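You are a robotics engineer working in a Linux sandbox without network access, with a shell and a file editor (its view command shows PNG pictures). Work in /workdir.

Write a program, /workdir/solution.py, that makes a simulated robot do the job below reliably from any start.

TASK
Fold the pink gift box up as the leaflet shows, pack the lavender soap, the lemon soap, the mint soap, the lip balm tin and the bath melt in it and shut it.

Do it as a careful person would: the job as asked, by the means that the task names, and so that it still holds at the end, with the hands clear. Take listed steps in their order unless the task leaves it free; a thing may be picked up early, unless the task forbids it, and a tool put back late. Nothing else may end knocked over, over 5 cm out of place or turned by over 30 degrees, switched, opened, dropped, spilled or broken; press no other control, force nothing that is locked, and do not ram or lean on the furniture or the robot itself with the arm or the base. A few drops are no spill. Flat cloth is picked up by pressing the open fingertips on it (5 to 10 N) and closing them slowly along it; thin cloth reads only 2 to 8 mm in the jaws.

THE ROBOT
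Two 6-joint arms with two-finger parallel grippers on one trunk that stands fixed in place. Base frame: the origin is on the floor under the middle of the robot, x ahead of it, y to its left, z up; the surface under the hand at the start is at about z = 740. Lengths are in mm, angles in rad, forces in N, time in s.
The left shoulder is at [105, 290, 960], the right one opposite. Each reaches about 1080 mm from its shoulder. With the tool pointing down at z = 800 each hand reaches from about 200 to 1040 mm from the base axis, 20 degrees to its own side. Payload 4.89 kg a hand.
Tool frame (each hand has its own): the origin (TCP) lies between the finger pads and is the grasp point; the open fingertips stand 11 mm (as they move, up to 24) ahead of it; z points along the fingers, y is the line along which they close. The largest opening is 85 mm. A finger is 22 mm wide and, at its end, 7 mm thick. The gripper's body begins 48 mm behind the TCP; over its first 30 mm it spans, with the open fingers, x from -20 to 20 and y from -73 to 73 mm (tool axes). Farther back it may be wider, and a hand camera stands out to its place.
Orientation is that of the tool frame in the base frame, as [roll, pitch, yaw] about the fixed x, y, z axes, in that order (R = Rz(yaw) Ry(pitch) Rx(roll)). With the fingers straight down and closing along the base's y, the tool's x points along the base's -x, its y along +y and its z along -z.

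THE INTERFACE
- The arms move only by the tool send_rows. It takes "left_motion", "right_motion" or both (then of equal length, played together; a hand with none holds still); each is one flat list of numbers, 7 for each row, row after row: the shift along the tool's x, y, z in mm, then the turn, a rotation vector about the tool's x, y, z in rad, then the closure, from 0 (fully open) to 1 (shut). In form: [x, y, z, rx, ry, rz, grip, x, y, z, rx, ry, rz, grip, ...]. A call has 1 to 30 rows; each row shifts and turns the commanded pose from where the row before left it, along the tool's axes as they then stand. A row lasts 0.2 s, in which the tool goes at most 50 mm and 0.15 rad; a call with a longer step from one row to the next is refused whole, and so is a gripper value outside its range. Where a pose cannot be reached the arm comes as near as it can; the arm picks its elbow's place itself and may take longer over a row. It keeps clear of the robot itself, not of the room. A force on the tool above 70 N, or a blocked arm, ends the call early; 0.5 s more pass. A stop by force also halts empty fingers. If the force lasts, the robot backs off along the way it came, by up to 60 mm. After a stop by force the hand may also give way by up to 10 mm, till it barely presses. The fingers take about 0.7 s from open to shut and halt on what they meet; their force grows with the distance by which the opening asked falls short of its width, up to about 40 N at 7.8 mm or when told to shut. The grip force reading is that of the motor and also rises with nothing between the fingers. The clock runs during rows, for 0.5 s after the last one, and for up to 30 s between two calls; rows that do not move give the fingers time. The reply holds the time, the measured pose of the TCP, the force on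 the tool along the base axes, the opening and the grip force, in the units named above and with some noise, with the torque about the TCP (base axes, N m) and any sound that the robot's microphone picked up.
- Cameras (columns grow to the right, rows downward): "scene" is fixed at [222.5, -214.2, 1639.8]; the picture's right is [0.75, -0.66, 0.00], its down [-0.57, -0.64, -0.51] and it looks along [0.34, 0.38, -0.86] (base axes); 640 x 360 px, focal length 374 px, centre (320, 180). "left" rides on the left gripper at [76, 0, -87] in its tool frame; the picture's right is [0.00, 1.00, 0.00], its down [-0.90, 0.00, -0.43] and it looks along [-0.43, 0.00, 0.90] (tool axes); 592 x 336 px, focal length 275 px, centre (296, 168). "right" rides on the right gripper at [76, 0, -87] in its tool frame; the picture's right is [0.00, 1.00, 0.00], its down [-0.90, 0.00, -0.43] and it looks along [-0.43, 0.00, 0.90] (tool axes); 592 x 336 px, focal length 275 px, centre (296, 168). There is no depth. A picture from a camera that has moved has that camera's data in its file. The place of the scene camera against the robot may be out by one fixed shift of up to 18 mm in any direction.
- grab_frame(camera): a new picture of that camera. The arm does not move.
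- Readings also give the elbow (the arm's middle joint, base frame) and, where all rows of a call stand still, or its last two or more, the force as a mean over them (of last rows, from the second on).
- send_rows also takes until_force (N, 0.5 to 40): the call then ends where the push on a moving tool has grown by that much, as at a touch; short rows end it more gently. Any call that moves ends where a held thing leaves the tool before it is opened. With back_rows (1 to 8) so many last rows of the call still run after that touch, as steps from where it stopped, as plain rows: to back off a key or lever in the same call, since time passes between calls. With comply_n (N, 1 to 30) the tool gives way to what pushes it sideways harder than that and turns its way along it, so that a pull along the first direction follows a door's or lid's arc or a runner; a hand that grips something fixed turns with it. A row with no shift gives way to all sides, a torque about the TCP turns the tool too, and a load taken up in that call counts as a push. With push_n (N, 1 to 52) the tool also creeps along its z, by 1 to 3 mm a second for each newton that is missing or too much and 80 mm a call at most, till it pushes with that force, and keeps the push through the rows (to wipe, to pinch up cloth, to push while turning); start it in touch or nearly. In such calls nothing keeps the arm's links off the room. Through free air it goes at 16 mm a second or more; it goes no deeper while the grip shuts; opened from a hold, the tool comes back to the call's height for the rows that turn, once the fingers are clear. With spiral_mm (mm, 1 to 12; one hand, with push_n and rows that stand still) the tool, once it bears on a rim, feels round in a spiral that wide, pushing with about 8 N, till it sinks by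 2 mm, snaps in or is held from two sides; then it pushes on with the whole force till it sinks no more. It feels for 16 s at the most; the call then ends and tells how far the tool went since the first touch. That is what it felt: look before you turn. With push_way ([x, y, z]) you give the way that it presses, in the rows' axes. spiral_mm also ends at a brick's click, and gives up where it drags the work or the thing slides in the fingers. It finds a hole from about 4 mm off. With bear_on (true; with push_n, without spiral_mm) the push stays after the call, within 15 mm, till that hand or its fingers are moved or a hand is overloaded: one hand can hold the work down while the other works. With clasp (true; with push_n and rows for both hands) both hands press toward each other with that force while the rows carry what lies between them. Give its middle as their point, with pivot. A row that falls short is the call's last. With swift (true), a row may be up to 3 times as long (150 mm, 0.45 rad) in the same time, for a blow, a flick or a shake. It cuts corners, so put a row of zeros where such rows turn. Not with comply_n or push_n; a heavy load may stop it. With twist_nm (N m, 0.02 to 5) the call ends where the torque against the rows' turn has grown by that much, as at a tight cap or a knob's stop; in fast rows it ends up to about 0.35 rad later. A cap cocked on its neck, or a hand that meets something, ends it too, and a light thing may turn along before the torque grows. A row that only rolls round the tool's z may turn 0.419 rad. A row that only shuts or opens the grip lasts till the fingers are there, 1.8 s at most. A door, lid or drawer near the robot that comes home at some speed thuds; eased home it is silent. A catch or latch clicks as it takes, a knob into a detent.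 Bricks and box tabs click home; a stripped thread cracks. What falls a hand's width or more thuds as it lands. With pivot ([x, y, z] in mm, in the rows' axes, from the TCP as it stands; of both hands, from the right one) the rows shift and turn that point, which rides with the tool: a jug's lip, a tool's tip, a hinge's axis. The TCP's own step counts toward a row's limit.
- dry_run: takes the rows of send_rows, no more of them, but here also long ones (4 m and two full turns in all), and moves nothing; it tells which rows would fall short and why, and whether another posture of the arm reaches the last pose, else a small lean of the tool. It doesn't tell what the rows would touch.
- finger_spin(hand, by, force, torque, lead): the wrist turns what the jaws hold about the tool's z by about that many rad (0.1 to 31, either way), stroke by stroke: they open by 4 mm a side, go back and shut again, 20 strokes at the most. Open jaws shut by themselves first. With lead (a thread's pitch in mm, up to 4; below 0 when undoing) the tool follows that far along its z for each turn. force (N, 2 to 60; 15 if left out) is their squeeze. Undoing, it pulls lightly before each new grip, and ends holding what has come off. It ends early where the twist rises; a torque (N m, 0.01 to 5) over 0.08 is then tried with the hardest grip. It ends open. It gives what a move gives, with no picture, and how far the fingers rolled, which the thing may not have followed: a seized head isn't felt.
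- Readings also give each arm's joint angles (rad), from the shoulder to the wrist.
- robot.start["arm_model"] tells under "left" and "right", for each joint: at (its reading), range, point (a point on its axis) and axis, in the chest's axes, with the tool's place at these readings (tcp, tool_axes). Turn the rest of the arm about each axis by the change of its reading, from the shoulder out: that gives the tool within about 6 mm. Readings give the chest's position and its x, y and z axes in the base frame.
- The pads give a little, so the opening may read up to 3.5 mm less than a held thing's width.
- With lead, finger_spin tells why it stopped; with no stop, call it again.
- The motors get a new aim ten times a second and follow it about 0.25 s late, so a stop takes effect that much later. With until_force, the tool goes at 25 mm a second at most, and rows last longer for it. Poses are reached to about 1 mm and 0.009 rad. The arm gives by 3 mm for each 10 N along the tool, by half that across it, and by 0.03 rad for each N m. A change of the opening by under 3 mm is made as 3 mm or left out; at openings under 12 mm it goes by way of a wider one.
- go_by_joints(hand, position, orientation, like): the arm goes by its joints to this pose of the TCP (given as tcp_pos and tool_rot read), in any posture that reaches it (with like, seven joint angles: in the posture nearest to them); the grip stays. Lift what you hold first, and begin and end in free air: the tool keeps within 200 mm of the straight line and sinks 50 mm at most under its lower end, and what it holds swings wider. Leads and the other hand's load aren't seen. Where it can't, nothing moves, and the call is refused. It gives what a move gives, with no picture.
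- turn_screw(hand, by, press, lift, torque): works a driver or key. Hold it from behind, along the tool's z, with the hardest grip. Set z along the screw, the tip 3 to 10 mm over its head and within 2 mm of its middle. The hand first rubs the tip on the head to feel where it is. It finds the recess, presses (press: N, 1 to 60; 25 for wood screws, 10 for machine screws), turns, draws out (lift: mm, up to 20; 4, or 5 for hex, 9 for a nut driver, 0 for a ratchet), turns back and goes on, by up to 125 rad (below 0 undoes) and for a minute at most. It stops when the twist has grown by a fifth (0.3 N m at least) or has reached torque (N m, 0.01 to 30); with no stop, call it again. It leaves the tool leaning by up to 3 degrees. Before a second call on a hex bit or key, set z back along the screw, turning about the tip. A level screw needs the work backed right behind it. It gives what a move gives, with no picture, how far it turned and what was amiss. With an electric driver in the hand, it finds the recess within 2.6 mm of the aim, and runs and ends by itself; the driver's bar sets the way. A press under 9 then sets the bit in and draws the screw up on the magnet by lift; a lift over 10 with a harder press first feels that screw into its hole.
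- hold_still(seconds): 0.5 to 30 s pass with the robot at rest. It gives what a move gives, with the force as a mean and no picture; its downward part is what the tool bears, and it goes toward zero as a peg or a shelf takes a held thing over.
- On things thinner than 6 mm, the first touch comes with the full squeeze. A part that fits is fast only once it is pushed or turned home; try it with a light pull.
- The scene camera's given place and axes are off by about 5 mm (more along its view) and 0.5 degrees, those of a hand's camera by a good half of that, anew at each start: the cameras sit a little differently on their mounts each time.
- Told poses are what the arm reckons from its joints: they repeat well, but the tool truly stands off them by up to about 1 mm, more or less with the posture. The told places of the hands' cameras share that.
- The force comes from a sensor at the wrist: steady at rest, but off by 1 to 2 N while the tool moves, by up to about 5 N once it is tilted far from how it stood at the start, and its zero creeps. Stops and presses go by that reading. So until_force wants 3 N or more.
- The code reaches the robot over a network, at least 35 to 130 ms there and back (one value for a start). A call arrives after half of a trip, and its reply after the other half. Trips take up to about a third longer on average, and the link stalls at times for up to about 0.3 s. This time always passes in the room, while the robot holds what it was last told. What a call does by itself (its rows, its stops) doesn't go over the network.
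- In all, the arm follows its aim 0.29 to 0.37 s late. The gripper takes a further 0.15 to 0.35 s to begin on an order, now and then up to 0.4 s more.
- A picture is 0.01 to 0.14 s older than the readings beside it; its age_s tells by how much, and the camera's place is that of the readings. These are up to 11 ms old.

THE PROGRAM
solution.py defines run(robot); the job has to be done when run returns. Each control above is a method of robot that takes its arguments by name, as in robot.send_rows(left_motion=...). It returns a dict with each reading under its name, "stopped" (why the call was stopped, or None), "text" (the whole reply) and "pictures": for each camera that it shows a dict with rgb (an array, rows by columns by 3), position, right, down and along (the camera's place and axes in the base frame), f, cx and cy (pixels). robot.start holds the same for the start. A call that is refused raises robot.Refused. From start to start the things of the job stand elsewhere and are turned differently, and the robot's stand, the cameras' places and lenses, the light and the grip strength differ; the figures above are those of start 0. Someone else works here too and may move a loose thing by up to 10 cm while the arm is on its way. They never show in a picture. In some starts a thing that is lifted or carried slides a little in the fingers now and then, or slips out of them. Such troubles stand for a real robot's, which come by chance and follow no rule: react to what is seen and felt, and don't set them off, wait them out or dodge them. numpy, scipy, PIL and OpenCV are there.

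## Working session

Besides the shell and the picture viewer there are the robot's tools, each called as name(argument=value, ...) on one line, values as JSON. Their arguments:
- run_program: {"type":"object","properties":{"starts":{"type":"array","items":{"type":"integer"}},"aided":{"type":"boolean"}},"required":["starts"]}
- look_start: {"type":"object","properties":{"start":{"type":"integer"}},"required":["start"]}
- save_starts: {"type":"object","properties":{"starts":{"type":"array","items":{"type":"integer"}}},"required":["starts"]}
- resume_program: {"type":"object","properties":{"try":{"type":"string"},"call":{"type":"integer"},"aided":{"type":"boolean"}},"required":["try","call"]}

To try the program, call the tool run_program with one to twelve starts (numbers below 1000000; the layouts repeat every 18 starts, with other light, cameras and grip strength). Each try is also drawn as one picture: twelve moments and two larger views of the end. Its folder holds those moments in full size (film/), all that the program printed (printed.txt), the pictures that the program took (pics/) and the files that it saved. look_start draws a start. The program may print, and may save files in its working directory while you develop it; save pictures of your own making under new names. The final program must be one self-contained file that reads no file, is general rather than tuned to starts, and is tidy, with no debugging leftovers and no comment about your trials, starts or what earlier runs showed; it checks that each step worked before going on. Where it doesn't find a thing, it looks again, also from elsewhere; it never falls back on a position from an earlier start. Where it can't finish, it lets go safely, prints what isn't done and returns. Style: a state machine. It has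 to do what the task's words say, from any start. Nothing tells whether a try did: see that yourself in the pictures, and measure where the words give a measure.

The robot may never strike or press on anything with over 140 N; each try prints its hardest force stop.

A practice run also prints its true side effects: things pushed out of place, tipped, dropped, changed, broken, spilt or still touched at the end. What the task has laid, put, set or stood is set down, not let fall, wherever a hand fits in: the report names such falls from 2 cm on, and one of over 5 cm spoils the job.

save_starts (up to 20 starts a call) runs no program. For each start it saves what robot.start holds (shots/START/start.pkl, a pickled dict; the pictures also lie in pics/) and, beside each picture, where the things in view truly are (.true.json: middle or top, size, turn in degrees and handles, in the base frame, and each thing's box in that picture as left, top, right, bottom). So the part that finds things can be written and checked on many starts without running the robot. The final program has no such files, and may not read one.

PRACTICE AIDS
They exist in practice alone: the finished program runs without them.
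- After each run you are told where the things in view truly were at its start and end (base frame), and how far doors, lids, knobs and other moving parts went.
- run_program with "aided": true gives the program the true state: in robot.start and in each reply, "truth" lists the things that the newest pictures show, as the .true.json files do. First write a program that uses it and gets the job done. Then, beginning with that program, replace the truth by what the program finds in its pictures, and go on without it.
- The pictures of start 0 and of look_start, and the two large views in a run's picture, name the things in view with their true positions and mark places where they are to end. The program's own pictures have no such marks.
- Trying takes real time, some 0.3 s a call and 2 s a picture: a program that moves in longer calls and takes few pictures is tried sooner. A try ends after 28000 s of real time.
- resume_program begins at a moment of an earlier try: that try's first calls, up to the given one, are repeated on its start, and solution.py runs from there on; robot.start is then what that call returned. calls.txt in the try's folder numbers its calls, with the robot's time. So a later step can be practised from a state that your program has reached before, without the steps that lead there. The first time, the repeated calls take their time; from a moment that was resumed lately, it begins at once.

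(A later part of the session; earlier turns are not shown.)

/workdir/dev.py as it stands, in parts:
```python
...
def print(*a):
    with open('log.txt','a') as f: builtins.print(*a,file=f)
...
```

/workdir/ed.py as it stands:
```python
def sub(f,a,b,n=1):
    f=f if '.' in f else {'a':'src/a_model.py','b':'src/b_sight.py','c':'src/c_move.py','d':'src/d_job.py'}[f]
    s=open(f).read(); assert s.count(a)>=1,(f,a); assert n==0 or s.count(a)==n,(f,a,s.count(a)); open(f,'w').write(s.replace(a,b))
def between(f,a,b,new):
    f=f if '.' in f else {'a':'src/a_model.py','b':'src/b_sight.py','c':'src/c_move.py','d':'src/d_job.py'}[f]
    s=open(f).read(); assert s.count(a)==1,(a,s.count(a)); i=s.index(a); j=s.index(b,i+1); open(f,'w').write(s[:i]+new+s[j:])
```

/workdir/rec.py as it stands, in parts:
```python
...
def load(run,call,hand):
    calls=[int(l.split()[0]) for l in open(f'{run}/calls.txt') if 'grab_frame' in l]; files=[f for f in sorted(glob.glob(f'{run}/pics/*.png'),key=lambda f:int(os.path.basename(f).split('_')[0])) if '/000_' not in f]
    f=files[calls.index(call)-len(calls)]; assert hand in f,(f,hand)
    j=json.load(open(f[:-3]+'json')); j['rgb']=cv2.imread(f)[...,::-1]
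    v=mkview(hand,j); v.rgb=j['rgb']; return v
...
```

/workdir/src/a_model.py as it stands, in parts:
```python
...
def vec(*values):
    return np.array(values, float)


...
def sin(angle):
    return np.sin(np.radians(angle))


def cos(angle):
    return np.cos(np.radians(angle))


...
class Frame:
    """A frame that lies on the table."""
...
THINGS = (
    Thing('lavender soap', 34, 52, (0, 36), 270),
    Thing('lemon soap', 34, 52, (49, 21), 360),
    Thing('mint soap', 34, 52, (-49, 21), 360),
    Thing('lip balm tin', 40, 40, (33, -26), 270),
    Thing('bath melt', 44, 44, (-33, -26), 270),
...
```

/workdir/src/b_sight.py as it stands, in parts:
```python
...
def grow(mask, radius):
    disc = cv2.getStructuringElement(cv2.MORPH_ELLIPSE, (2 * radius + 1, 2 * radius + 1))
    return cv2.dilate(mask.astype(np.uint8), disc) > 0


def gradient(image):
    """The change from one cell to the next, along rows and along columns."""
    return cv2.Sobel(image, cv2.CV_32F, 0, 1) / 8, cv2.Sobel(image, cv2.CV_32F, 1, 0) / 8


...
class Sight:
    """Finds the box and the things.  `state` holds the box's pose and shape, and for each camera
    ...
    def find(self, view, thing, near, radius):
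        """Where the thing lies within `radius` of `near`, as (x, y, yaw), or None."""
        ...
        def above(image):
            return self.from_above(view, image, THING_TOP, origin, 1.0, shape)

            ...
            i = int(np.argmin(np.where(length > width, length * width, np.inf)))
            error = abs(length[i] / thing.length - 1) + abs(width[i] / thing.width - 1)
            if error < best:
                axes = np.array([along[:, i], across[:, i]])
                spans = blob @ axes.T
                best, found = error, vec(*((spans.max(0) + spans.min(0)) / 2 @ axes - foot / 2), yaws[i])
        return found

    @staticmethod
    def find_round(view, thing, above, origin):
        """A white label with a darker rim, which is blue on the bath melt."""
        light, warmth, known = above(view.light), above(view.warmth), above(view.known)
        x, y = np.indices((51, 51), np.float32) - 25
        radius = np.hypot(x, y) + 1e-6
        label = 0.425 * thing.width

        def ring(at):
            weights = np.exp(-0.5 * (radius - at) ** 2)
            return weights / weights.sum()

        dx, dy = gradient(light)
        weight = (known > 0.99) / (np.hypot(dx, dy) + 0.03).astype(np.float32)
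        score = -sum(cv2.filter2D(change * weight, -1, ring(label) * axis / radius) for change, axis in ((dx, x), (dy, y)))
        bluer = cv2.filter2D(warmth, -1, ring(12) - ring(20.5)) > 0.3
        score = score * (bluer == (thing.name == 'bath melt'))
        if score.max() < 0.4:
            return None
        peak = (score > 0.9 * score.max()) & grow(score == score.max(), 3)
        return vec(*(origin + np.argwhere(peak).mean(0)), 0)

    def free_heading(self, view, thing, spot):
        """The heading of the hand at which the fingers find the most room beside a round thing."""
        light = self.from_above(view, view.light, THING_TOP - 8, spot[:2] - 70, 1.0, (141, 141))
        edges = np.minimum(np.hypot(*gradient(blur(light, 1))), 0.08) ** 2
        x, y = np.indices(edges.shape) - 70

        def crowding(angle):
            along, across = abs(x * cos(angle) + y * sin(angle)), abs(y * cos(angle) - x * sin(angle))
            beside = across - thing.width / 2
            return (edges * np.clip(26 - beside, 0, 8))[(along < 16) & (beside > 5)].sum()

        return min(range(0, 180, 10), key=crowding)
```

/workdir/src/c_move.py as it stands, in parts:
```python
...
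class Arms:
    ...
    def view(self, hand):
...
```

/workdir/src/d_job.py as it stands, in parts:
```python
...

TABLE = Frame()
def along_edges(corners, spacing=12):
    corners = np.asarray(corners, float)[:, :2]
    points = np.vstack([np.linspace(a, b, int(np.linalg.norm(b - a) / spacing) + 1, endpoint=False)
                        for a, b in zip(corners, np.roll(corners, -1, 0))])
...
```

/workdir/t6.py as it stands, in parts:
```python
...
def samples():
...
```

```bash
cd /workdir && sed -n 361,700p src/d_job.py
```

```text
        s, t = SIGN[hand], SIGN[end]

        def behind(angle, gap=0):
            way, face = vec(-s * sin(angle), t * cos(angle), 0), vec(s * cos(angle), t * sin(angle), 0)
            return (vec(s * HALF_WIDTH, t * EAR_CREASE, 9) + 42 * way
                    + (CARD / 2 + gap + 11 * abs(face[0]) + 12 * abs(face[1])) * face)

        self.way(hand).to(behind(-52, 4) + 61 * UP, 90 - 90 * s, UPRIGHT, 0).go()
        require(not self.way(hand).to(behind(-52, 4)).go(until_force=20), 'the finger came down on the card')
        self.way(hand).through(map(behind, np.linspace(-30, 165, 12))).wait(0.6).go()
        self.way(hand).through(map(behind, (135, 105, 68))).up_to(65).go()

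    def pinch_side(self, hand, v, lean=UPRIGHT):
        grip = vec(SIGN[hand] * HALF_WIDTH, v, 26)
        self.way(hand).to(grip + 65 * UP, 270, lean, 30).to(grip + 35 * UP).go()
        require(not self.way(hand).to(grip).go(until_force=15), 'the fingers came down on the side wall')
        self.way(hand).grip(0).wait().go()
        return grip

    def slide_to(self, site):
        """If the box lacks room or reach for the next stage, take it by a side wall and slide it."""
        hand, pose = self.first_hand, vec(*(self.shape[key] for key in Sight.POSE))
        ground_plan = np.vstack([along_edges(corners) for corners, _, is_face in fold_up(self.shape) if is_face])
        steps = choose_slide(self.arms, self.room, site, pose, ground_plan)
        if steps:
            self.park(OTHER[hand])
            grip = self.pinch_side(hand, 0)
            path = self.way(hand, frame=TABLE)
            for x, y, yaw in steps:
                path.to(Frame(x, y, yaw).outward(grip), 270 + yaw)
            self.shape.update(zip(Sight.POSE, steps[-1]))
            path.wait().go(carrying=True)
            self.way(hand).grip(30).up_to(90).go()
            self.look()
            require(np.linalg.norm(self.sight.frame().origin[:2] - steps[-1][:2]) < 20, 'the box did not come along')

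    # The states that fold the box.

    def survey(self):
        first_views = [self.arms.view(hand) for hand in HANDS]
        views = self.search_for_box()
        seen_at = self.sight.frame().origin
        views += self.look()
        require(np.linalg.norm(self.sight.frame().origin - seen_at) < 15, 'the blank has been moved')
        require(self.sight.calibrate(views), 'the pictures of the blank do not agree')
        self.room = self.sight.room(first_views + views)
        return State.FIRST_SIDE

    def first_side(self):
        hand, along = choose_first_side(self.arms, self.room, self.sight.frame())
        begun = [side for side in HANDS if self.shape[f'{side} side'] > LIFTED]
        self.first_hand = begun[0] if begun else hand
        self.raise_side(self.first_hand, along if self.first_hand == hand else 0)
        return State.SECOND_SIDE

    def second_side(self):
        self.slide_to(SIDES_SITE)
        self.raise_side(OTHER[self.first_hand])
        return State.EARS

    def ears(self):
        def unfolded(hand):
            return [end for end in ('front', 'back') if self.shape[f'{hand} {end} ear'] < 65]

        for hand in HANDS:
            ends = unfolded(hand)
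            if ends:
                self.expect(*(angles_of(f'{hand} {end} ear', EAR_SPLAY, 0, 40, 86) for end in ends))
                self.hold(OTHER[hand], -SIGN[hand] * 25, 0, 90 + 90 * SIGN[hand])
                for end in ends:
                    self.fold_ear(hand, end)
                self.look()
                require(not unfolded(hand), f'a {hand} ear is not folded in')
        return State.FRONT_WALL

    def front_wall(self):
        if self.shape['front wall'] < 25:
            self.slide_to(FRONT_SITE)
            lifted = self.shape['inner wall'] >= LIFTED
            self.expect(FRONT_SHAPES)
            self.way('right', TOE).to((40, -170, 130), 270, UPRIGHT, 0).to((0, -186, 80)).go()
            self.hold('left', 0, 20, self.toward_lid())
            if not lifted:
                self.pry('right', vec(0, -128, 0), 270, 49, 25, top=68, ramp=16)
            path = self.way('right', TOE).to((0, -185, 10.5))
            path.to((0, -180, 10.5), lean=(0, -25), step=8).through([(0, -163, 10.5), (0, -152, 18)], step=8).go()
            self.way('right', TOE).through(front_point(angle, 10, 40, 20) for angle in range(20, 81, 10)).wait().go()
            self.way('right', TOE).through([front_point(55, 10, 40, 20), (0, -150, 60), (0, -180, 70)]).go()
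            self.look()
        require(self.shape['front wall'] >= 25, 'the front wall has not come up')
        return State.TUCK

    def tuck(self):
        if self.shape['front wall'] < 80:
            self.expect(TUCK_SHAPES)
            self.way('right').to((30, -200, 130), 360, (0, -10), 60).go()
            self.hold('left', 0, 50, self.toward_lid(), force=32)
            self.roll_inner_wall(u=30)
            self.press_tabs_home()
            self.look()
        require(self.shape['front wall'] >= 80, "the inner wall's tabs have not taken")
        return State.BACK_WALL

    def roll_inner_wall(self, u):
        """The right hand's inner finger rolls the inner wall over, then both fingers close on the wall."""
        def inner_fingertip(opening):
            return 0, -opening / 2, 24 - opening / 12

        path = self.way('right', inner_fingertip(60)).to((u, -200, 70)).to((u, -160, 62))
        path.through((front_point(*shape) + (u, 0, 0) for shape in (
            (45, 5, 30, 30, 8), (65, 10, 35, 32, 8), (88, 15, 40, 34, 6), (88, 20, 55, 34, 3), (88, 25, 70, 34))), step=7)
        path.wait().go()
        path = self.way('right', inner_fingertip(44)).to((u, -39, 50), opening=44, step=5).wait(0.4)
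        path.to((u, -40, 36), step=5).wait().go()
        for opening, height in ((33, 26), (22, 18), (13, 20)):
            path = self.way('right', (0, 0, 23))
            path.to((u, opening / 2 - 78.5, height), lean=UPRIGHT, opening=opening, step=4).wait(0.4).go()
        self.way('left', HEEL).up_to(90).to((-45, -20, 90), 145, 35 * heading(145)).to((-45, -72, 75)).go()
        self.way('right', (0, 0, 23)).to((u, -73.3, 22), opening=8).wait(0.8).go()

    def press_tabs_home(self):
        """The left hand presses on the wall's ridge until the tabs click."""
        self.arms.clicks = 0
        self.way('left', HEEL).to((-45, -72, 58), step=6).go()
        for height in range(50, 29, -4):
            self.way('left', HEEL).to((-45, -72, height), step=2).go()
            if self.arms.clicks or self.force('left')[2] > 54:
                break
        if not self.arms.clicks:
            self.way('right').grip(0).wait().go()
        self.way('right').grip(21).go()
        self.way('left', HEEL).up_to(75).to((-100, -20, 100)).go()
        self.way('right').up_to(90).go()

    def back_wall(self):
        """With the lid held down, tip the whole tray over the back wall's crease."""
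        if self.shape['back wall'] < 25:
            self.slide_to(LID_SITE)
            self.expect(TIPPED_SHAPES)
            self.hold('right', 40, 190, 0, lean=35, above=120)
            grip = self.pinch_side('left', -10, (0, -10))

            def swing(angles):
                path = self.way('left')
                for angle in angles:
                    path.to(tipped(grip, angle), lean=(0, angle * 8 / 9 - 10))
                return path

            swing(range(10, 51, 10)).wait().go(carrying=True)
            swing(range(60, 91, 10)).wait(4.6).go(carrying=True)
            swing((80, 70, 60, 52)).grip(30).go()
            self.way('left').to(tipped(grip + 45 * UP, 52)).go()
            self.look()
        require(self.shape['back wall'] >= 25, 'the back wall has sprung back flat')
        return State.LID_PARTS

    def lid_parts(self):
        for name, hand in (('left wing', 'left'), ('flap', 'left'), ('right wing', 'right')):
            angle, rest = self.shape[name], FOLDS[name].rest
            if angle < rest:
                self.expect(angles_of(name, 0, 18, 35, 50, 80, 63 if name == 'flap' else 97),
                            shapes(('tipped',), (0,), (1,)))
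                if hand == 'left':
                    self.hold('right', 40, 190, 0, lean=35, above=120)
                else:
                    self.hold('left', -25, 195, 180, above=120)
                self.fold(hand, name, angle)
                self.look()
                require(self.shape[name] >= rest, f'the {name} does not stand')
        return State.LOWER

    def lower(self):
        """Press the tray down by its front wall; the lid comes up behind it."""
        if self.shape['tipped']:
            self.expect(shapes(('tipped',), (1,), (0,)))
            ridge, angle = vec(45, -73, 52), self.shape['back wall'] + 10
            path = self.way('right', HEEL).to((45, -10, 200), 360, (35, 0), 0)
            path.through(tipped(ridge, a) for a in (*np.arange(angle, 8, -4.5), 6, 3, 1.5, 0))
            path.to(ridge - 2 * UP).wait().go()
            self.way('right', HEEL).to(ridge + 20 * UP, step=10).go()
            self.look()
        require(not self.shape['tipped'], 'the box still rests on its lid')
        return State.PACK

    # Packing.

    def pack(self):
        """Pack the next thing."""
        if not self.packed:
            self.slide_to(PACKING_SITE)
        self.park('left')
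        if not self.packed:
            self.check_contents()
        for thing in THINGS:
            if thing.name not in self.packed:
                self.pick(thing, *self.locate(thing))
                self.put(thing)
                self.check_contents()
                require(thing.name in self.packed, f'the {thing.name} is not in its place')
                return State.PACK
        self.look()
        return State.SHUT

    def check_contents(self):
        path = self.way('right').up_to(130).to((0, 5, 150), 270, UPRIGHT).to(opening=FULL_OPENING)
        view, = self.views_from(path)
        require(self.sight.track([view]), 'the box has been moved')
        places = {thing: self.sight.frame().outward((*thing.place, 0)) for thing in THINGS}
        self.packed = {thing.name for thing in THINGS if self.sight.find(view, thing, places[thing], 14) is not None}

    def locate(self, thing):
        """Find the thing and come to stand over it.  Returns its place and the hand's heading there."""
        for outlook in THING_OUTLOOKS:
            path = self.way('right', frame=TABLE).up_to(150).to((*outlook, 260), 180, UPRIGHT, FULL_OPENING)
            view, = self.views_from(path)
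            spot = self.sight.find(view, thing, vec(*outlook) + (60, 0), 320)
            for height, radius in ((150, 110), (80, 40)):
                if spot is not None:
                    spin = self.grip_spin(view, thing, spot)
                    view, = self.views_from(self.way('right', frame=TABLE).to((*spot[:2], height), spin))
                    spot = self.sight.find(view, thing, spot, radius)
            if spot is not None:
                return spot[:2], self.grip_spin(view, thing, spot)
        raise Setback(f'the {thing.name} is nowhere to be seen')

    def grip_spin(self, view, thing, spot):
        """The heading at which to take the thing, with the least turn on the way to the box."""
        spin = spot[2] if thing.length > thing.width else self.sight.free_heading(view, thing, spot)
        least = np.clip(thing.spin + self.sight.frame().yaw - 90, 130, 170)
        return (spin - least) % 180 + least

    def pick(self, thing, spot, spin):
        path = self.way('right', GRIP_POINT, TABLE).to((*spot, 70), spin, UPRIGHT, thing.width + 11)
        path.wait(0.4).to((*spot, 35)).go()
        self.way('right', GRIP_POINT, TABLE).to((*spot, GRIP_HEIGHT)).go(until_force=10)
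        require(self.where('right', GRIP_POINT)[2] < GRIP_HEIGHT + 6, f'the fingers came down on the {thing.name}')
        self.way('right').grip(thing.width - 5).go()
        self.in_hand = thing, spot, spin
        self.check_grip(thing)

    def check_grip(self, thing):
        if abs(self.arms.width('right') - thing.width) > 3.5 or self.arms.reading['right_finger_force'] < 8:
            self.in_hand = None
            raise Setback(f'the {thing.name} is not in the fingers')

    def put(self, thing):
        """Carry the thing low over the table, lift it over the wall only, and set it down."""
        place = vec(*thing.place, 0)
        path = self.way('right', GRIP_POINT)
        start = path.end()
        if start[0] > 170:
            path.up_to(OVER_THINGS).to((165, np.clip(start[1], -60, 20), OVER_THINGS), thing.spin, step=35)
        path.up_to(OVER_WALLS if start[1] < 100 or start[0] > 170 else 200)
        path.to(place + OVER_WALLS * UP, thing.spin, step=35).go(carrying=True)
        self.check_grip(thing)
        self.set_down(thing, self.way('right', GRIP_POINT).to(place + (GRIP_HEIGHT - 1.5) * UP))

    def set_down(self, thing, way):
        way.go(until_force=6, carrying=True)
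        require(self.where('right', GRIP_POINT)[2] < GRIP_HEIGHT + 12, f'something is in the way of the {thing.name}')
        self.in_hand = None
        path = self.way('right', GRIP_POINT).grip(thing.width + 5)
        path.up_to(30).up_to(OVER_WALLS).go()

    def put_back(self):
        """Set the thing in the right hand down where it was taken from."""
        thing, spot, spin = self.in_hand
        self.check_grip(thing)
        self.way('right', GRIP_POINT, TABLE).up_to(OVER_WALLS).to((*spot, OVER_WALLS), spin).go(carrying=True)
        self.set_down(thing, self.way('right', GRIP_POINT, TABLE).to((*spot, GRIP_HEIGHT - 1)))

    # Shutting.

    def shut(self):
        if self.shape['lid'] < 85:
            require(self.shape['lid'] < 25, 'the lid has sprung open again')
            back_wall = self.shape['back wall']
            self.expect(LID_SHAPES)
            self.bring_lid_over(back_wall)
            require(any(self.guide_flap_in() for _ in range(3)), 'the flap does not go in')
            for angles in ((82, 85), (87, 89), (90.5,)):
                self.rock_lid(*angles).go()
            self.way('left', REAR_FINGERTIP).to((0, 84, 40)).to((0, 90, 90)).go()
            self.look()
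        require(self.shape['lid'] >= 85, 'the lid has not stayed shut')
        return State.DONE

    def bring_lid_over(self, back_wall):
        """The right hand steadies the box; the left hand's front finger swings the lid half shut."""
        knuckle, fingertip = (0, -61, -11), (0, -49.5, 11)
        _, v, z = lid_point(back_wall, 0, LID_LENGTH)
        left = self.way('left', knuckle).to((-150, v + 25, 230), 180, (0, 10), FULL_OPENING)
        left.to((0, v + 25, max(z + 50, 200))).to((0, v + 15, z))
        right = self.way('right', HEEL).to((60, -100, 100), 310, 35 * heading(310), 0).to((30, -73, 60))
        self.arms.play(left, right)
        self.way('right', HEEL).to((30, -73, 48), step=2).wait().go()
        left = self.way('left', knuckle)
        for share in np.linspace(0, 1, 8):
            left.to(lid_point(back_wall + share * (88 - back_wall), 3, LID_LENGTH), lean=(0, 10 + 25 * share))
        left.wait().go()
        left = self.way('left', fingertip)
        for lid, along in ((14, 116), (22, 108), (30, 100), (38, 94), (46, 91)):
            left.to(lid_point(89, lid, along), lean=(0, 39))
        left.wait().go()
        self.way('right', HEEL).to((30, -73, 60)).to((50, -120, 70)).go()
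        self.way('left', REAR_FINGERTIP).through([(0, 87, 45), (0, 84, 38)], step=6).go()

    def rock_lid(self, *angles):
        """With one fingertip behind the back wall, the open left hand leans so that the other holds the lid."""
        path = self.way('left', REAR_FINGERTIP)
        for lid in np.array(angles) + 2.5:  # the fingers give a little
            lean = np.degrees(np.arccos((3.5 * cos(lid) - 14.5 * sin(lid) - 1.5) / FULL_OPENING)) - lid
            path.to((0, 80, 35), lean=(0, lean))
        return path.wait()

    def guide_flap_in(self):
        """The right hand holds the flap in while the lid comes down.  True where it is behind the front wall."""
        self.rock_lid(58, 61).go()
        right = self.way('right', TOE).to((0, -110, 135), 270, (0, -20), 0)
        right.through(flap_point(61, flap, 28) for flap in range(20, 121, 10)).wait().go()
        steps = [(lid, np.interp(lid, (61, 73, 79), (181, 190, 177)) - lid, np.interp(lid, (73, 79), (28, 17)))
                 for lid in np.arange(62, 79.5, 1.0)]
        self.arms.play(self.rock_lid(*(lid for lid, _, _ in steps)),
                       self.way('right', TOE).through(flap_point(*step) for step in steps))
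        self.way('right', TOE).to((0, -85, 64)).to((0, -120, 100)).go()
        views = self.views_from(self.way('right').to((70, -110, 130), 360, (10, 0), FULL_OPENING))
        self.sight.choose(views, shapes(('lid', 'flap'), (76, 35), (79, 97)))
        return self.shape['flap'] > 90


def run(robot):
    Job(robot).run()
```

```bash
cd /workdir && cat dev.py; cat t7.py; cat build.sh; cat mkresume.py; cat ed.py
```

```text
# ======== development hooks
import builtins, os, pickle, sys, time, traceback
STOP_AT, OVERRIDE, BEGIN = None, False, None
def print(*a):
    with open('log.txt','a') as f: builtins.print(*a,file=f)
def _f(v,n=1): return '('+' '.join('%.*f'%(n,x) for x in v)+')'
NAMES={'flap':'lid flap','left wing':'left lid wing','right wing':'right lid wing'}
def true_state(truth):
    T={t['name'].replace('pink gift box ',''):t for t in truth}
    if 'pink gift box' not in T: return None,T
    b=T['pink gift box']; S={k:T[NAMES.get(k,k)]['now'] for k in PANELS if NAMES.get(k,k) in T}
    S['tipped']=float(b['tilt']>12)
    L={'back wall':(0,76.5),'lid':(0,124.5),'lid flap':(0,267.4),'left lid wing':(-87,195.9),'right lid wing':(87,195.9)} if S['tipped'] else {'back wall':(0,76.5),'front wall':(0,-76.5),'left side':(-91.5,0),'right side':(91.5,0)}
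    if not S['tipped'] and abs(S.get('back wall',9))<1: L.update({'lid flap':(0,267.4),'left lid wing':(-87,195.9),'right lid wing':(87,195.9)})
    P=[(complex(*l),complex(*T[k]['pivot'][:2])) for k,l in L.items() if k in T]
    if not S['tipped']: P.append((0j,complex(*b['centre'][:2])))
    if S['tipped'] and len(P)<3: return None,T
    if len(P)>2:
        l,w=np.array(P).T; r=((w-w.mean())*np.conj(l-l.mean())).sum(); r/=abs(r); o=w.mean()-r*l.mean()
        S.update(x=o.real,y=o.imag,yaw=float(np.degrees(np.angle(r))))
    else: S.update(x=b['centre'][0],y=b['centre'][1],yaw=b['yaw'])
    return S,T
def short(k): return ''.join(w[0] for w in k.split())+('d' if k=='lid' else '')
class Proxy:
    def __init__(s,r): s.r=r; s.start=r.start; s.Refused=r.Refused; s.n=0; s.truth=r.start.get('truth',[]); s.seen={}; s.t=0; s.last=r.start
    def call(s,f,**k):
        r=f(**k); s.n+=1; s.truth=r.get('truth',s.truth); s.t=r.get('time_s',s.t); return r
    def grab_frame(s,**k): return s.call(s.r.grab_frame,**k)
    def send_rows(s,**k):
        r=s.call(s.r.send_rows,**k); f=sys._getframe(1)
        while f.f_back and not isinstance(f.f_locals.get('self'),Job): f=f.f_back
        S,T=true_state(s.truth); fr=Frame(S['x'],S['y'],S['yaw']) if S else JOB.sight.frame(); o=[]
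        for h in HANDS:
            if h+'_motion' in k:
                p=vec(*r[h+'_tcp_pos'])-TABLE_Z*UP+Rotation.from_euler('xyz',r[h+'_tool_rot']).as_matrix()@TIP
                o+=[h[0],_f(fr.inward(p)),'F'+_f(vec(*r[h+'_ft_force'])@fr.axes,0),'w%.0f/%.0f'%(r[h+'_width'],r[h+'_finger_force'])]
        for key,v in (S or {}).items():
            if abs(v-s.seen.get(key,0))>(.9 if key in('x','y','yaw','tipped') else 2.5): s.seen[key]=v; o.append('%s=%.0f'%(short(key) if key!='yaw' else 'yaw',v))
        o+=[l[:110] for l in r['text'].split('\n') if l.startswith(('heard','stopped')) or 'short' in l or 'reach' in l]
        print('#%d %.0fs %s'%(s.n,s.t,f.f_code.co_name),*o); return r
RECORDS=[]
def record(kind,views,**k):
    RECORDS.append(dict(kind=kind,calls=[(v.call,v.hand) for v in views],truth=PROXY.truth,**k)); pickle.dump(RECORDS,open('records.pkl','wb'))
_view=Arms.view
def _v(s,hand):
    v=_view(s,hand); v.call=PROXY.n; return v
Arms.view=_v
def compare(tag,s,views,ok,before,choices,t0):
    record(tag,views,before=before,after=dict(s.state),choices=choices)
    S,T=true_state(PROXY.truth); a=s.agreement(views); head='  %s #%d ok=%d a=%.2f cpu %.1f'%(tag.upper(),PROXY.n,ok,a,time.process_time()-t0)
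    if not S: print(head,_f([s.state[k] for k in Sight.POSE]),*['%s=%.0f'%(short(k),s.state[k]) for c in choices for k in c[0]]); return ok
    e=Frame(S['x'],S['y'],S['yaw']).inward((s.state['x'],s.state['y'],0)); dy=(s.state['yaw']-S['yaw']+180)%360-180
    bad=[k for k in S if k not in Sight.POSE and abs(S[k]-s.state[k])>(5 if k!='tipped' else .5)]
    over=OVERRIDE and tag=='track' and (not ok or np.hypot(*e[:2])>(3.5 if s.state['left',0] else 12) or abs(dy)>1.5 or any(k=='tipped' or abs(S[k]-s.state[k])>14 for k in bad))
    print(head,'err',_f([e[0],e[1],dy]),*['%s=%.0f/%.0f'%(short(k),s.state[k],S[k]) for k in bad],'OVERRIDE' if over else '')
    if over: s.state.update(S); return True
    return ok or (OVERRIDE and tag=='calibrate')
_track,_cal,_find,_room=Sight.track,Sight.calibrate,Sight.find,Sight.room
def _t(s,views,choices=()):
    b=dict(s.state); t0=time.process_time(); return compare('track',s,views,_track(s,views,choices),b,choices,t0)
def _c(s,views):
    b=dict(s.state); t0=time.process_time(); r=compare('calibrate',s,views,_cal(s,views),b,(),t0); print('  mounts',_f([s.state[k] for k in Sight.MOUNTS],2)); return r
def _fi(s,view,thing,near,radius):
    r=_find(s,view,thing,near,radius); t=true_state(PROXY.truth)[1].get(thing.name)
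    record('find',[view],before=dict(s.state),thing=thing.name,near=near,radius=radius)
    there=t is not None and np.abs(vec(*t['centre'][:2])-near[:2]).max()<radius
    e=None if r is None or t is None else vec(*(r[:2]-t['centre'][:2]),(r[2]-t['yaw']+90)%180-90 if thing.length>thing.width else 0)
    over=OVERRIDE and t is not None and ((there and (r is None or np.abs(e).max()>(6 if radius<50 else 25))) or (not there and r is not None))
    if r is not None or there or radius>20: print('  FIND #%d %s r%d'%(PROXY.n,thing.name,radius),None if r is None else _f(r) if e is None else 'err'+_f(e),'OVERRIDE' if over else '')
    if over: return vec(*t['centre'][:2],t['yaw']) if there else None
    return r
def _r(s,views):
    r=_room(s,views); np.save('room.npy',r.astype(np.float16)); return r
Sight.track,Sight.calibrate,Sight.find,Sight.room=_t,_c,_fi,_r
class Stop(Exception): pass
def wrap(state):
    f=getattr(Job,state.name.lower())
    def g(s):
        print('== %s after #%d'%(state.name,PROXY.n))
        pickle.dump(dict(state=state.name,n=PROXY.n,shape=dict(s.shape),room=s.room,first_hand=s.first_hand,packed=s.packed,choices=s.choices),open('job_%03d.pkl'%PROXY.n,'wb'))
        if state.name==STOP_AT: raise Stop
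        return f(s)
    setattr(Job,state.name.lower(),g)
for _s in list(State)[:-1]: wrap(_s)
def run(robot):
    global PROXY,JOB
    PROXY=Proxy(robot); JOB=Job(PROXY)
    if BEGIN:
        JOB.state=State[BEGIN['state']]; JOB.shape.update(BEGIN['shape']); JOB.first_hand=BEGIN['first_hand']; JOB.packed=BEGIN['packed']; JOB.choices=BEGIN['choices']; JOB.room=np.full(MAP_SHAPE,99.); PROXY.n=BEGIN['n']
    try: JOB.run()
    except Stop: pass
    except Exception: print(traceback.format_exc()); builtins.print(traceback.format_exc().split('\n')[-2][:150])
from rec import *
D=pickle.load(open('round.pkl','rb'))
x,y=np.indices((51,51),np.float32)-25; radius=np.hypot(x,y)+1e-6
def ring(at): w=np.exp(-.5*(radius-at)**2); return w/w.sum()
def scores(light,warmth,known,label):
    dx,dy=gradient(light); weight=(known>.99)/(np.hypot(dx,dy)+.03).astype(np.float32); sec=[]
    for a in range(0,360,60):
        k=ring(label)*((x*cos(a)+y*sin(a))/radius>.8); k=(k/k.sum()/radius).astype(np.float32)
        sec.append(-cv2.filter2D(dx*weight,-1,k*x)-cv2.filter2D(dy*weight,-1,k*y))
    sec=np.sort(sec,0); return sec.mean(0),(sec[0]+sec[1])/2,cv2.filter2D(warmth,-1,ring(12)-ring(20.5))
MM=[]
rows={n:[] for n in('lip balm tin','bath melt')}
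for tag,h,A,T in D:
    light,warmth,known,mag=(a.astype(np.float32) for a in A); X,Y=np.indices(light.shape)
    near={n:np.hypot(X-p[0],Y-p[1])<6 for n,p in T.items()}; away=np.ones(light.shape,bool)
    for n,p in T.items(): away&=np.hypot(X-p[0],Y-p[1])>8
    for n,w in(('lip balm tin',40),('bath melt',44)):
        m,lo,blue=scores(light,warmth,known,.425*w)
        t=[np.nan]*3; plain=abs(cv2.filter2D(mag,-1,ring(12))); MM.extend([plain[near[n]].min()] if n in T and near[n].any() and known[near[n]].min()>.9 else []); m*=plain<.2; lo*=plain<.2
        if n in T and near[n].sum()>100 and cv2.erode(known,np.ones((45,45)))[near[n]].min()>.99:
            i=np.argmax(np.where(near[n],m+lo,-9)); t=[m.flat[i],lo.flat[i],blue.flat[i]]
        rows[n].append((tag,h,*t,m[away].max(),lo[away].max()))
for n,R in rows.items():
    a=np.array([r[1:] for r in R]); print(n,(~np.isnan(a[:,1])).sum(),len(a))
    for i,k in enumerate(('true mean','true low','blue','false mean','false low')): print('  ',k,np.round(np.nanpercentile(a[:,i+1],[0,5,25,50,75,95,100]),2))
    print('   worst true',[(R[i][0],int(a[i,0]),round(float(a[i,2]),2)) for i in np.argsort(np.nan_to_num(a[:,2],nan=9))[:4]]); print('   worst false',[(R[i][0],int(a[i,0]),round(float(a[i,5]),2)) for i in np.argsort(-a[:,5])[:4]])

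print(np.round(np.percentile(MM,[50,90,95,100]),2))#!/bin/bash
# build.sh [extra files]: final source (+ dev hooks) -> solution.py
cat src/a_model.py src/b_sight.py src/c_move.py src/d_job.py "$@" > solution.py
import pickle,sys
run,n,stop,over=sys.argv[1],int(sys.argv[2]),sys.argv[3],sys.argv[4]
J=pickle.load(open(f'runs/{run}/job_{n:03d}.pkl','rb')); del J['room']; J['shape']={k:float(v) for k,v in J['shape'].items()}
open('cfg.py','w').write(f"STOP_AT, OVERRIDE = {stop!r}, {over}\nBEGIN = {J!r}\n"); print(J['state'])
def sub(f,a,b,n=1):
    f=f if '.' in f else {'a':'src/a_model.py','b':'src/b_sight.py','c':'src/c_move.py','d':'src/d_job.py'}[f]
    s=open(f).read(); assert s.count(a)>=1,(f,a); assert n==0 or s.count(a)==n,(f,a,s.count(a)); open(f,'w').write(s.replace(a,b))
def between(f,a,b,new):
    f=f if '.' in f else {'a':'src/a_model.py','b':'src/b_sight.py','c':'src/c_move.py','d':'src/d_job.py'}[f]
    s=open(f).read(); assert s.count(a)==1,(a,s.count(a)); i=s.index(a); j=s.index(b,i+1); open(f,'w').write(s[:i]+new+s[j:])
```

```bash
cd /workdir && python3 - <<'E'
from ed import *
between('b','    @staticmethod\n    def find_round','    def free_heading','''    @staticmethod
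    def find_round(view, thing, above, origin):
        """A white label with a darker rim all round, which is blue on the bath melt."""
        light, warmth, known = above(view.light), above(view.warmth), above(view.known)
        x, y = np.indices((51, 51), np.float32) - 25
        radius = np.hypot(x, y) + 1e-6

        def ring(at, part=1):
            weights = np.exp(-0.5 * (radius - at) ** 2) * part
            return (weights / weights.sum()).astype(np.float32)

        def darkening(angle):
            sector = ring(0.425 * thing.width, (x * cos(angle) + y * sin(angle)) / radius > 0.8) / radius
            return -cv2.filter2D(dx * weight, -1, sector * x) - cv2.filter2D(dy * weight, -1, sector * y)

        dx, dy = gradient(light)
        weight = (known > 0.99) / (np.hypot(dx, dy) + 0.03).astype(np.float32)
        sectors = np.sort([darkening(angle) for angle in range(0, 360, 60)], 0)
        white = abs(cv2.filter2D(above(view.magenta), -1, ring(12))) < 0.2
        bluer = cv2.filter2D(warmth, -1, ring(12) - ring(20.5)) > 0.1
        score = (sectors.mean(0) + sectors[:2].mean(0)) * white * (bluer == (thing.name == 'bath melt'))
        if score.max() < 0.85:
            return None
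        peak = (score > 0.9 * score.max()) & grow(score == score.max(), 3)
        return vec(*(origin + np.argwhere(peak).mean(0)), 0)

''')
sub('d','TABLE = Frame()\ndef along_edges','TABLE = Frame()\n\n\ndef along_edges')
E
cat rec.py; ls runs | tail -20; cat t6.py
```

```text
import json,pickle,time,sys,glob,os
for f in 'a_model b_sight c_move d_job'.split(): exec(compile(open(f'src/{f}.py').read(),f'src/{f}.py','exec'))
_d=open('dev.py').read(); exec(_d[_d.index('def _f('):_d.index('class Proxy')])
def mkview(hand,j,w=85):
    C=np.array([j['right'],j['down'],j['along']]); Ct=np.array([[0,1,0],[-.902,0,-.431],[-.431,0,.902]]); axes=C.T@Ct; position=np.array(j['position'])-TABLE_Z*UP-axes@(76,0,-87)
    finger=np.array([(x,w/2+y,z) for x in(-13,13) for y,z in((-2,13),(10,13),(-2,-30),(22,-30))])
    return View(hand,j,[position+(finger*(1,s,1))@axes.T for s in(-1,1)])
def load(run,call,hand):
    calls=[int(l.split()[0]) for l in open(f'{run}/calls.txt') if 'grab_frame' in l]; files=[f for f in sorted(glob.glob(f'{run}/pics/*.png'),key=lambda f:int(os.path.basename(f).split('_')[0])) if '/000_' not in f]
    f=files[calls.index(call)-len(calls)]; assert hand in f,(f,hand)
    j=json.load(open(f[:-3]+'json')); j['rgb']=cv2.imread(f)[...,::-1]
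    v=mkview(hand,j); v.rgb=j['rgb']; return v
import functools
@functools.cache
def records(run): return pickle.load(open(f'{run}/records.pkl','rb'))
def overlay(S,v,state=None):
    st=state or S.state; m=(S.draw(v,st,fold_up(st))>.5).astype(np.uint8); im=v.rgb.copy()
    im[(m>0)&(cv2.erode(m,np.ones((3,3)))==0)]=(0,255,0); return im
def save(ims,cols,name='v/a.png',scale=1):
    ims=list(ims); ims+=[ims[0]*0]*(-len(ims)%cols); M=np.vstack([np.hstack(ims[i:i+cols]) for i in range(0,len(ims),cols)])
    if scale!=1: M=cv2.resize(M,None,fx=scale,fy=scale,interpolation=cv2.INTER_AREA if scale<1 else cv2.INTER_CUBIC)
    cv2.imwrite(name,M[...,::-1])
026_start9
027_start0
027_start1
027_start10
027_start12
027_start14
027_start15
027_start2
027_start3
027_start4
027_start5
027_start6
027_start9
028_start0
029_start0
029_start1
029_start2
029_start5
030_start0
030_start1
from rec import *
def samples():
    for run in sorted(glob.glob('runs/02[67]_start*')+glob.glob('runs/03[1-9]_start*')):
        if not os.path.exists(run+'/records.pkl'): continue
        R=records(run); cal=[r for r in R if r['kind']=='calibrate']
        if not cal or '026' in run: continue
        T0={}
        for r in R[:3]:
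            for t in r['truth']: T0[t['name']]=t
        seen=set()
        for r in R:
            if r['kind']=='calibrate':
                for c in r['calls']:
                    if c[1]=='right': yield run,c,r['after'],T0,None,320
            if r['kind']=='find' and (r['calls'][0],r['radius']) not in seen:
                seen.add((r['calls'][0],r['radius'])); yield run,r['calls'][0],r['before'],{t['name']:t for t in r['truth']},r['near'],r['radius']
if __name__=='__main__':
    out=[]
    for run,c,st,T,near,rad in samples():
        v=load(run,*c); S=Sight(); S.state.update(st); near=v.origin[:2] if near is None else near[:2]; rad=max(rad,110)
        origin,shape=near-rad-40,(int(2*rad)+80,)*2
        A=[S.from_above(v,im,THING_TOP,origin,1.0,shape).astype(np.float16) for im in(v.light,v.warmth,v.known,v.magenta)]
        out.append((run[5:]+'#%d'%c[0],v.origin[2],A,{n:vec(*T[n]['centre'][:2])-origin for n in('lip balm tin','bath melt') if n in T}))
    pickle.dump(out,open('round.pkl','wb')); print(len(out))
```

```bash
cd /workdir && cat > t8.py <<'E'
from t6 import *
res=[]
for run,c,st,T,near,rad in samples():
    v=load(run,*c); S=Sight(); S.state.update(st); near=v.origin[:2] if near is None else near[:2]
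    for th in THINGS[3:]:
        r=S.find(v,th,vec(*near),rad); t=T.get(th.name)
        there=t is not None and np.abs(vec(*t['centre'][:2])-near[:2]).max()<rad
        if r is not None or there:
            e=None if r is None or t is None else np.round(r[:2]-t['centre'][:2],1)
            res.append((run[5:],c[0],th.name[:4],rad,int(v.origin[2]),there,None if r is None else e))
for r in res:
    if r[-1] is None or np.abs(r[-1]).max()>4: print(r)
print(len(res))
E
timeout 550 python3 t8.py
```

```text
('027_start0', 8, 'lip ', 320, 330, np.True_, None)
('027_start0', 8, 'bath', 320, 330, np.True_, None)
('027_start1', 8, 'lip ', 320, 329, np.True_, None)
('027_start1', 8, 'bath', 320, 329, np.True_, None)
('027_start10', 8, 'lip ', 320, 330, np.True_, None)
('027_start12', 8, 'lip ', 320, 330, np.True_, None)
('027_start12', 8, 'bath', 320, 330, np.True_, None)
('027_start14', 8, 'lip ', 320, 330, np.True_, None)
('027_start14', 8, 'bath', 320, 330, np.True_, None)
('027_start15', 8, 'lip ', 320, 329, np.True_, None)
('027_start15', 8, 'bath', 320, 329, np.True_, None)
('027_start2', 8, 'lip ', 320, 330, np.True_, None)
('027_start2', 8, 'bath', 320, 330, np.True_, None)
('027_start3', 8, 'lip ', 320, 330, np.True_, None)
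('027_start3', 8, 'bath', 320, 330, np.True_, None)
('027_start3', 228, 'bath', 110, 261, np.True_, array([ 1. , -4.3]))
('027_start4', 8, 'lip ', 320, 330, np.True_, None)
('027_start4', 8, 'bath', 320, 330, np.True_, None)
('027_start5', 8, 'lip ', 320, 330, np.True_, None)
('027_start5', 8, 'bath', 320, 330, np.True_, None)
('027_start6', 8, 'lip ', 320, 329, np.True_, None)
('027_start6', 8, 'bath', 320, 329, np.True_, None)
('027_start9', 8, 'lip ', 320, 330, np.True_, None)
('027_start9', 8, 'bath', 320, 330, np.True_, None)
85
```

```bash
cd /workdir && echo "STOP_AT, OVERRIDE = None, False" > cfg.py && ./build.sh dev.py cfg.py && python3 -c "import ast;ast.parse(open('solution.py').read())" && python3 -m pyflakes solution.py 2>/dev/null | head
```

```text
(no output)
```

run_program(starts=[0,1,3,4,7,8,9,11,13,14,16,17], aided=true)

```text
start 0: the program ran to its end; ended at 776 s after 367 calls; force stops 0; side effects: none; picture: runs/031_start0/film.png
truly, at the start (base frame, mm): pink gift box middle [579.0, 308.0, 741.0], turned -38.0 degrees; lavender soap middle [619.0, -43.0, 753.0], turned 123.0 degrees; pink gift box inside top [580.0, 309.0, 743.0], turned -38.0 degrees; lemon soap middle [575.0, 26.0, 753.0], turned 123.0 degrees; mint soap middle [565.0, -77.0, 753.0], turned 123.0 degrees; lip balm tin middle [519.0, -8.0, 753.0], turned 123.0 degrees; bath melt middle [490.0, -78.0, 753.0], turned 123.0 degrees; pink gift box left lid wing middle [619.0, 530.0, 741.0], turned to 0.0 degrees (shut 90.0, open 0.0); pink gift box left back ear middle [549.0, 458.0, 741.0], turned to 0.0 degrees (shut 90.0, open 0.0); pink gift box lid middle [700.0, 463.0, 741.0], turned to 0.0 degrees (shut 90.0, open 0.0); pink gift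 box back wall middle [641.0, 387.0, 741.0], turned to -0.0 degrees (shut 90.0, open 0.0); pink gift box lid flap middle [756.0, 534.0, 741.0], turned to 0.0 degrees (shut 90.0, open 0.0); pink gift box left side middle [488.0, 379.0, 741.0], turned to 0.0 degrees (shut 90.0, open 0.0); white treat tray middle [544.0, -43.0, 747.0], turned 123.0 degrees; pink gift box right lid wing middle [784.0, 400.0, 741.0], turned to 0.0 degrees (shut 90.0, open 0.0); pink gift box right back ear middle [731.0, 316.0, 741.0], turned to 0.0 degrees (shut 90.0, open 0.0)
truly, at the end (base frame, mm): pink gift box middle [442.0, 204.0, 741.0], turned -70.0 degrees; lavender soap middle [475.0, 217.0, 752.0], turned 21.0 degrees; pink gift box inside top [444.0, 204.0, 743.0], turned -70.0 degrees; lemon soap middle [480.0, 166.0, 752.0], turned 111.0 degrees; mint soap middle [445.0, 257.0, 752.0], turned 111.0 degrees; lip balm tin middle [519.0, -8.0, 753.0], turned 123.0 degrees; bath melt middle [490.0, -78.0, 753.0], turned 123.0 degrees; white treat tray middle [544.0, -43.0, 747.0], turned 123.0 degrees; pink gift box right side middle [474.0, 117.0, 766.0], turned to 89.2 degrees (shut 90.0, open 0.0); pink gift box right lid wing middle [622.0, 180.0, 833.0], turned to 98.2 degrees (shut 90.0, open 0.0); pink gift box right back ear middle [536.0, 169.0, 766.0], turned to 85.0 degrees (shut 90.0, open 0.0); pink gift box wall top middle [373.0, 178.0, 790.0], turned to 88.7 degrees (shut 90.0, open 0.0); pink gift box inner wall middle [377.0, 179.0, 766.0], turned to 90.5 degrees (shut 90.0, open 0.0); pink gift box front wall middle [370.0, 177.0, 766.0], turned to 89.4 degrees (shut 90.0, open 0.0); pink gift box lid middle [601.0, 263.0, 817.0], turned to 0.1 degrees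 (shut 90.0, open 0.0); pink gift box back wall middle [532.0, 237.0, 757.0], turned to 38.8 degrees (shut 90.0, open 0.0)
truly, parts that move: pink gift box left lid wing turns from 90 (shut) to 0 (open) degrees: 0 at the start, 0 to 172 on the way, 98.1 at the end; pink gift box left back ear turns from 90 (shut) to 0 (open) degrees: 0 at the start, -72.5 to 163.5 on the way, 85.1 at the end; pink gift box lid turns from 90 (shut) to 0 (open) degrees: 0 at the start, 0 to 2.9 on the way, 0.1 at the end; pink gift box back wall turns from 90 (shut) to 0 (open) degrees: -0 at the start, -0.2 to 86.4 on the way, 38.8 at the end; pink gift box lid flap turns from 90 (shut) to 0 (open) degrees: 0 at the start, 0 to 115.5 on the way, 63 at the end; pink gift box left side turns from 90 (shut) to 0 (open) degrees: 0 at the start, 0 to 159 on the way, 89.3 at the end; pink gift box right lid wing turns from 90 (shut) to 0 (open) degrees: 0 at the start, 0 to 172 on the way, 98.2 at the end; pink gift box right back ear turns from 90 (shut) to 0 (open) degrees: 0 at the start, -72.1 to 161.1 on the way, 85 at the end

start 1: the program ran to its end; ended at 661 s after 306 calls; force stops 0; side effects: none; picture: runs/031_start1/film.png
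truly, at the start (base frame, mm): pink gift box middle [439.0, 111.0, 741.0], turned -75.0 degrees; lavender soap middle [430.0, -253.0, 753.0], turned 78.0 degrees; pink gift box inside top [441.0, 111.0, 743.0], turned -75.0 degrees; lemon soap middle [448.0, -173.0, 753.0], turned 78.0 degrees; mint soap middle [367.0, -240.0, 753.0], turned 78.0 degrees; lip balm tin middle [383.0, -158.0, 753.0], turned 78.0 degrees; bath melt middle [313.0, -187.0, 753.0], turned 78.0 degrees; yellow towel middle [574.0, -474.0, 765.0], its own corners [[614.0, -414.0, 747.0], [674.0, -547.0, 757.0], [571.0, -516.0, 813.0], [490.0, -414.0, 747.0]], 30% lying open; small towel tub middle [600.0, -475.0, 762.0], turned -90.0 degrees; pink gift box back wall middle [536.0, 138.0, 741.0], turned to -0.0 degrees (shut 90.0, open 0.0); pink gift box lid middle [629.0, 163.0, 741.0], turned to 0.0 degrees (shut 90.0, open 0.0); pink gift box left back ear middle [505.0, 249.0, 741.0], turned to 0.0 degrees (shut 90.0, open 0.0); pink gift box right back ear middle [567.0, 26.0, 741.0], turned to 0.0 degrees (shut 90.0, open 0.0); pink gift box left lid wing middle [603.0, 265.0, 741.0], turned to 0.0 degrees (shut 90.0, open 0.0); pink gift box right lid wing middle [659.0, 62.0, 741.0], turned to 0.0 degrees (shut 90.0, open 0.0); pink gift box left side middle [409.0, 222.0, 741.0], turned to 0.0 degrees (shut 90.0, open 0.0)
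truly, at the end (base frame, mm): pink gift box middle [437.0, 128.0, 741.0], turned -55.0 degrees; lavender soap middle [468.0, 149.0, 752.0], turned 36.0 degrees; pink gift box inside top [439.0, 129.0, 743.0], turned -55.0 degrees; lemon soap middle [483.0, 100.0, 752.0], turned 125.0 degrees; mint soap middle [425.0, 179.0, 752.0], turned 126.0 degrees; lip balm tin middle [437.0, 85.0, 752.0], turned -8.0 degrees; bath melt middle [313.0, -187.0, 753.0], turned 78.0 degrees; pink gift box left lid wing middle [519.0, 289.0, 834.0], turned to 98.1 degrees (shut 90.0, open 0.0); pink gift box left side middle [384.0, 202.0, 766.0], turned to 89.9 degrees (shut 90.0, open 0.0); pink gift box left back ear middle [461.0, 224.0, 766.0], turned to 85.8 degrees (shut 90.0, open 0.0); pink gift box lid flap middle [615.0, 254.0, 882.0], turned to 65.8 degrees (shut 90.0, open 0.0); pink gift box wall top middle [377.0, 85.0, 790.0], turned to 89.0 degrees (shut 90.0, open 0.0); pink gift box lid middle [575.0, 225.0, 818.0], turned to 0.3 degrees (shut 90.0, open 0.0); pink gift box inner wall middle [381.0, 87.0, 766.0], turned to 90.2 degrees (shut 90.0, open 0.0); pink gift box front wall middle [375.0, 83.0, 766.0], turned to 89.4 degrees (shut 90.0, open 0.0); pink gift box back wall middle [515.0, 183.0, 757.0], turned to 39.5 degrees (shut 90.0, open 0.0)
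truly, parts that move: pink gift box back wall turns from 90 (shut) to 0 (open) degrees: -0 at the start, -0.2 to 87.6 on the way, 39.5 at the end; pink gift box lid turns from 90 (shut) to 0 (open) degrees: 0 at the start, 0 to 2.3 on the way, 0.3 at the end; pink gift box left back ear turns from 90 (shut) to 0 (open) degrees: 0 at the start, -75.4 to 162.4 on the way, 85.8 at the end; pink gift box right back ear turns from 90 (shut) to 0 (open) degrees: 0 at the start, -76.5 to 162.5 on the way, 85.1 at the end; pink gift box left lid wing turns from 90 (shut) to 0 (open) degrees: 0 at the start, 0 to 172 on the way, 98.1 at the end; pink gift box right lid wing turns from 90 (shut) to 0 (open) degrees: 0 at the start, 0 to 172 on the way, 98.2 at the end; pink gift box left side turns from 90 (shut) to 0 (open) degrees: 0 at the start, 0 to 159.9 on the way, 89.9 at the end; pink gift box right side turns from 90 (shut) to 0 (open) degrees: 0 at the start, 0 to 160.3 on the way, 89.2 at the end

start 3: the program ran to its end; ended at 613 s after 270 calls; force stops 0; side effects: none; picture: runs/031_start3/film.png
truly, at the start (base frame, mm): pink gift box middle [440.0, 228.0, 741.0], turned -44.0 degrees; lavender soap middle [401.0, -225.0, 753.0], turned -14.0 degrees; pink gift box inside top [441.0, 229.0, 743.0], turned -44.0 degrees; lemon soap middle [481.0, -245.0, 753.0], turned -14.0 degrees; mint soap middle [416.0, -163.0, 753.0], turned -14.0 degrees; lip balm tin middle [497.0, -181.0, 753.0], turned -14.0 degrees; bath melt middle [470.0, -110.0, 753.0], turned -14.0 degrees; yellow towel middle [574.0, -474.0, 765.0], its own corners [[614.0, -414.0, 747.0], [674.0, -547.0, 757.0], [571.0, -516.0, 813.0], [490.0, -414.0,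 747.0]], 30% lying open; small towel tub middle [600.0, -475.0, 762.0], turned -90.0 degrees; pink gift box right side middle [524.0, 148.0, 741.0], turned to 0.0 degrees (shut 90.0, open 0.0); pink gift box right back ear middle [593.0, 221.0, 741.0], turned to 0.0 degrees (shut 90.0, open 0.0); pink gift box right front ear middle [453.0, 74.0, 741.0], turned to -0.0 degrees (shut 90.0, open 0.0); pink gift box right lid wing middle [654.0, 299.0, 741.0], turned to 0.0 degrees (shut 90.0, open 0.0); pink gift box back wall middle [510.0, 301.0, 741.0], turned to -0.0 degrees (shut 90.0, open 0.0); gift box leaflet middle [880.0, 200.0, 873.0], turned -87.0 degrees; pink gift box front wall middle [371.0, 155.0, 741.0], turned to -0.0 degrees (shut 90.0, open 0.0)
truly, at the end (base frame, mm): pink gift box right lid wing middle [458.0, 52.0, 770.0], turned to 97.8 degrees (shut 90.0, open 0.0); pink gift box left lid wing middle [387.0, 206.0, 770.0], turned to 96.7 degrees (shut 90.0, open 0.0); pink gift box right side middle [457.0, 44.0, 766.0], turned to 89.7 degrees (shut 90.0, open 0.0); pink gift box left side middle [380.0, 210.0, 766.0], turned to 91.0 degrees (shut 90.0, open 0.0); pink gift box lid middle [425.0, 130.0, 788.0], turned to 93.7 degrees (shut 90.0, open 0.0); pink gift box wall top middle [352.0, 96.0, 790.0], turned to 80.4 degrees (shut 90.0, open 0.0); pink gift box back wall middle [489.0, 160.0, 766.0], turned to 87.5 degrees (shut 90.0, open 0.0); pink gift box inner wall middle [355.0, 98.0, 767.0], turned to 98.7 degrees (shut 90.0, open 0.0); pink gift box front wall middle [349.0, 95.0, 766.0], turned to 89.5 degrees (shut 90.0, open 0.0); white treat tray middle [455.0, -173.0, 747.0], turned -14.0 degrees; gift box leaflet middle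 [880.0, 200.0, 873.0], turned -87.0 degrees
truly, parts that move: pink gift box right side turns from 90 (shut) to 0 (open) degrees: 0 at the start, 0 to 159 on the way, 89.7 at the end; pink gift box right back ear turns from 90 (shut) to 0 (open) degrees: 0 at the start, -72.4 to 162.6 on the way, 89.4 at the end; pink gift box right front ear turns from 90 (shut) to 0 (open) degrees: -0 at the start, -72.4 to 163.6 on the way, 89.6 at the end; pink gift box right lid wing turns from 90 (shut) to 0 (open) degrees: 0 at the start, 0 to 172 on the way, 97.8 at the end; pink gift box back wall turns from 90 (shut) to 0 (open) degrees: -0 at the start, -0.2 to 90.5 on the way, 87.5 at the end; pink gift box front wall turns from 90 (shut) to 0 (open) degrees: -0 at the start, -0 to 90.5 on the way, 89.5 at the end; pink gift box lid turns from 90 (shut) to 0 (open) degrees: 0 at the start, 0 to 93.7 on the way, 93.7 at the end; pink gift box left back ear turns from 90 (shut) to 0 (open) degrees: 0 at the start, -76.5 to 159.2 on the way, 89.5 at the end

start 4: the program ran to its end; ended at 615 s after 275 calls; force stops 0; side effects: none; picture: runs/031_start4/film.png
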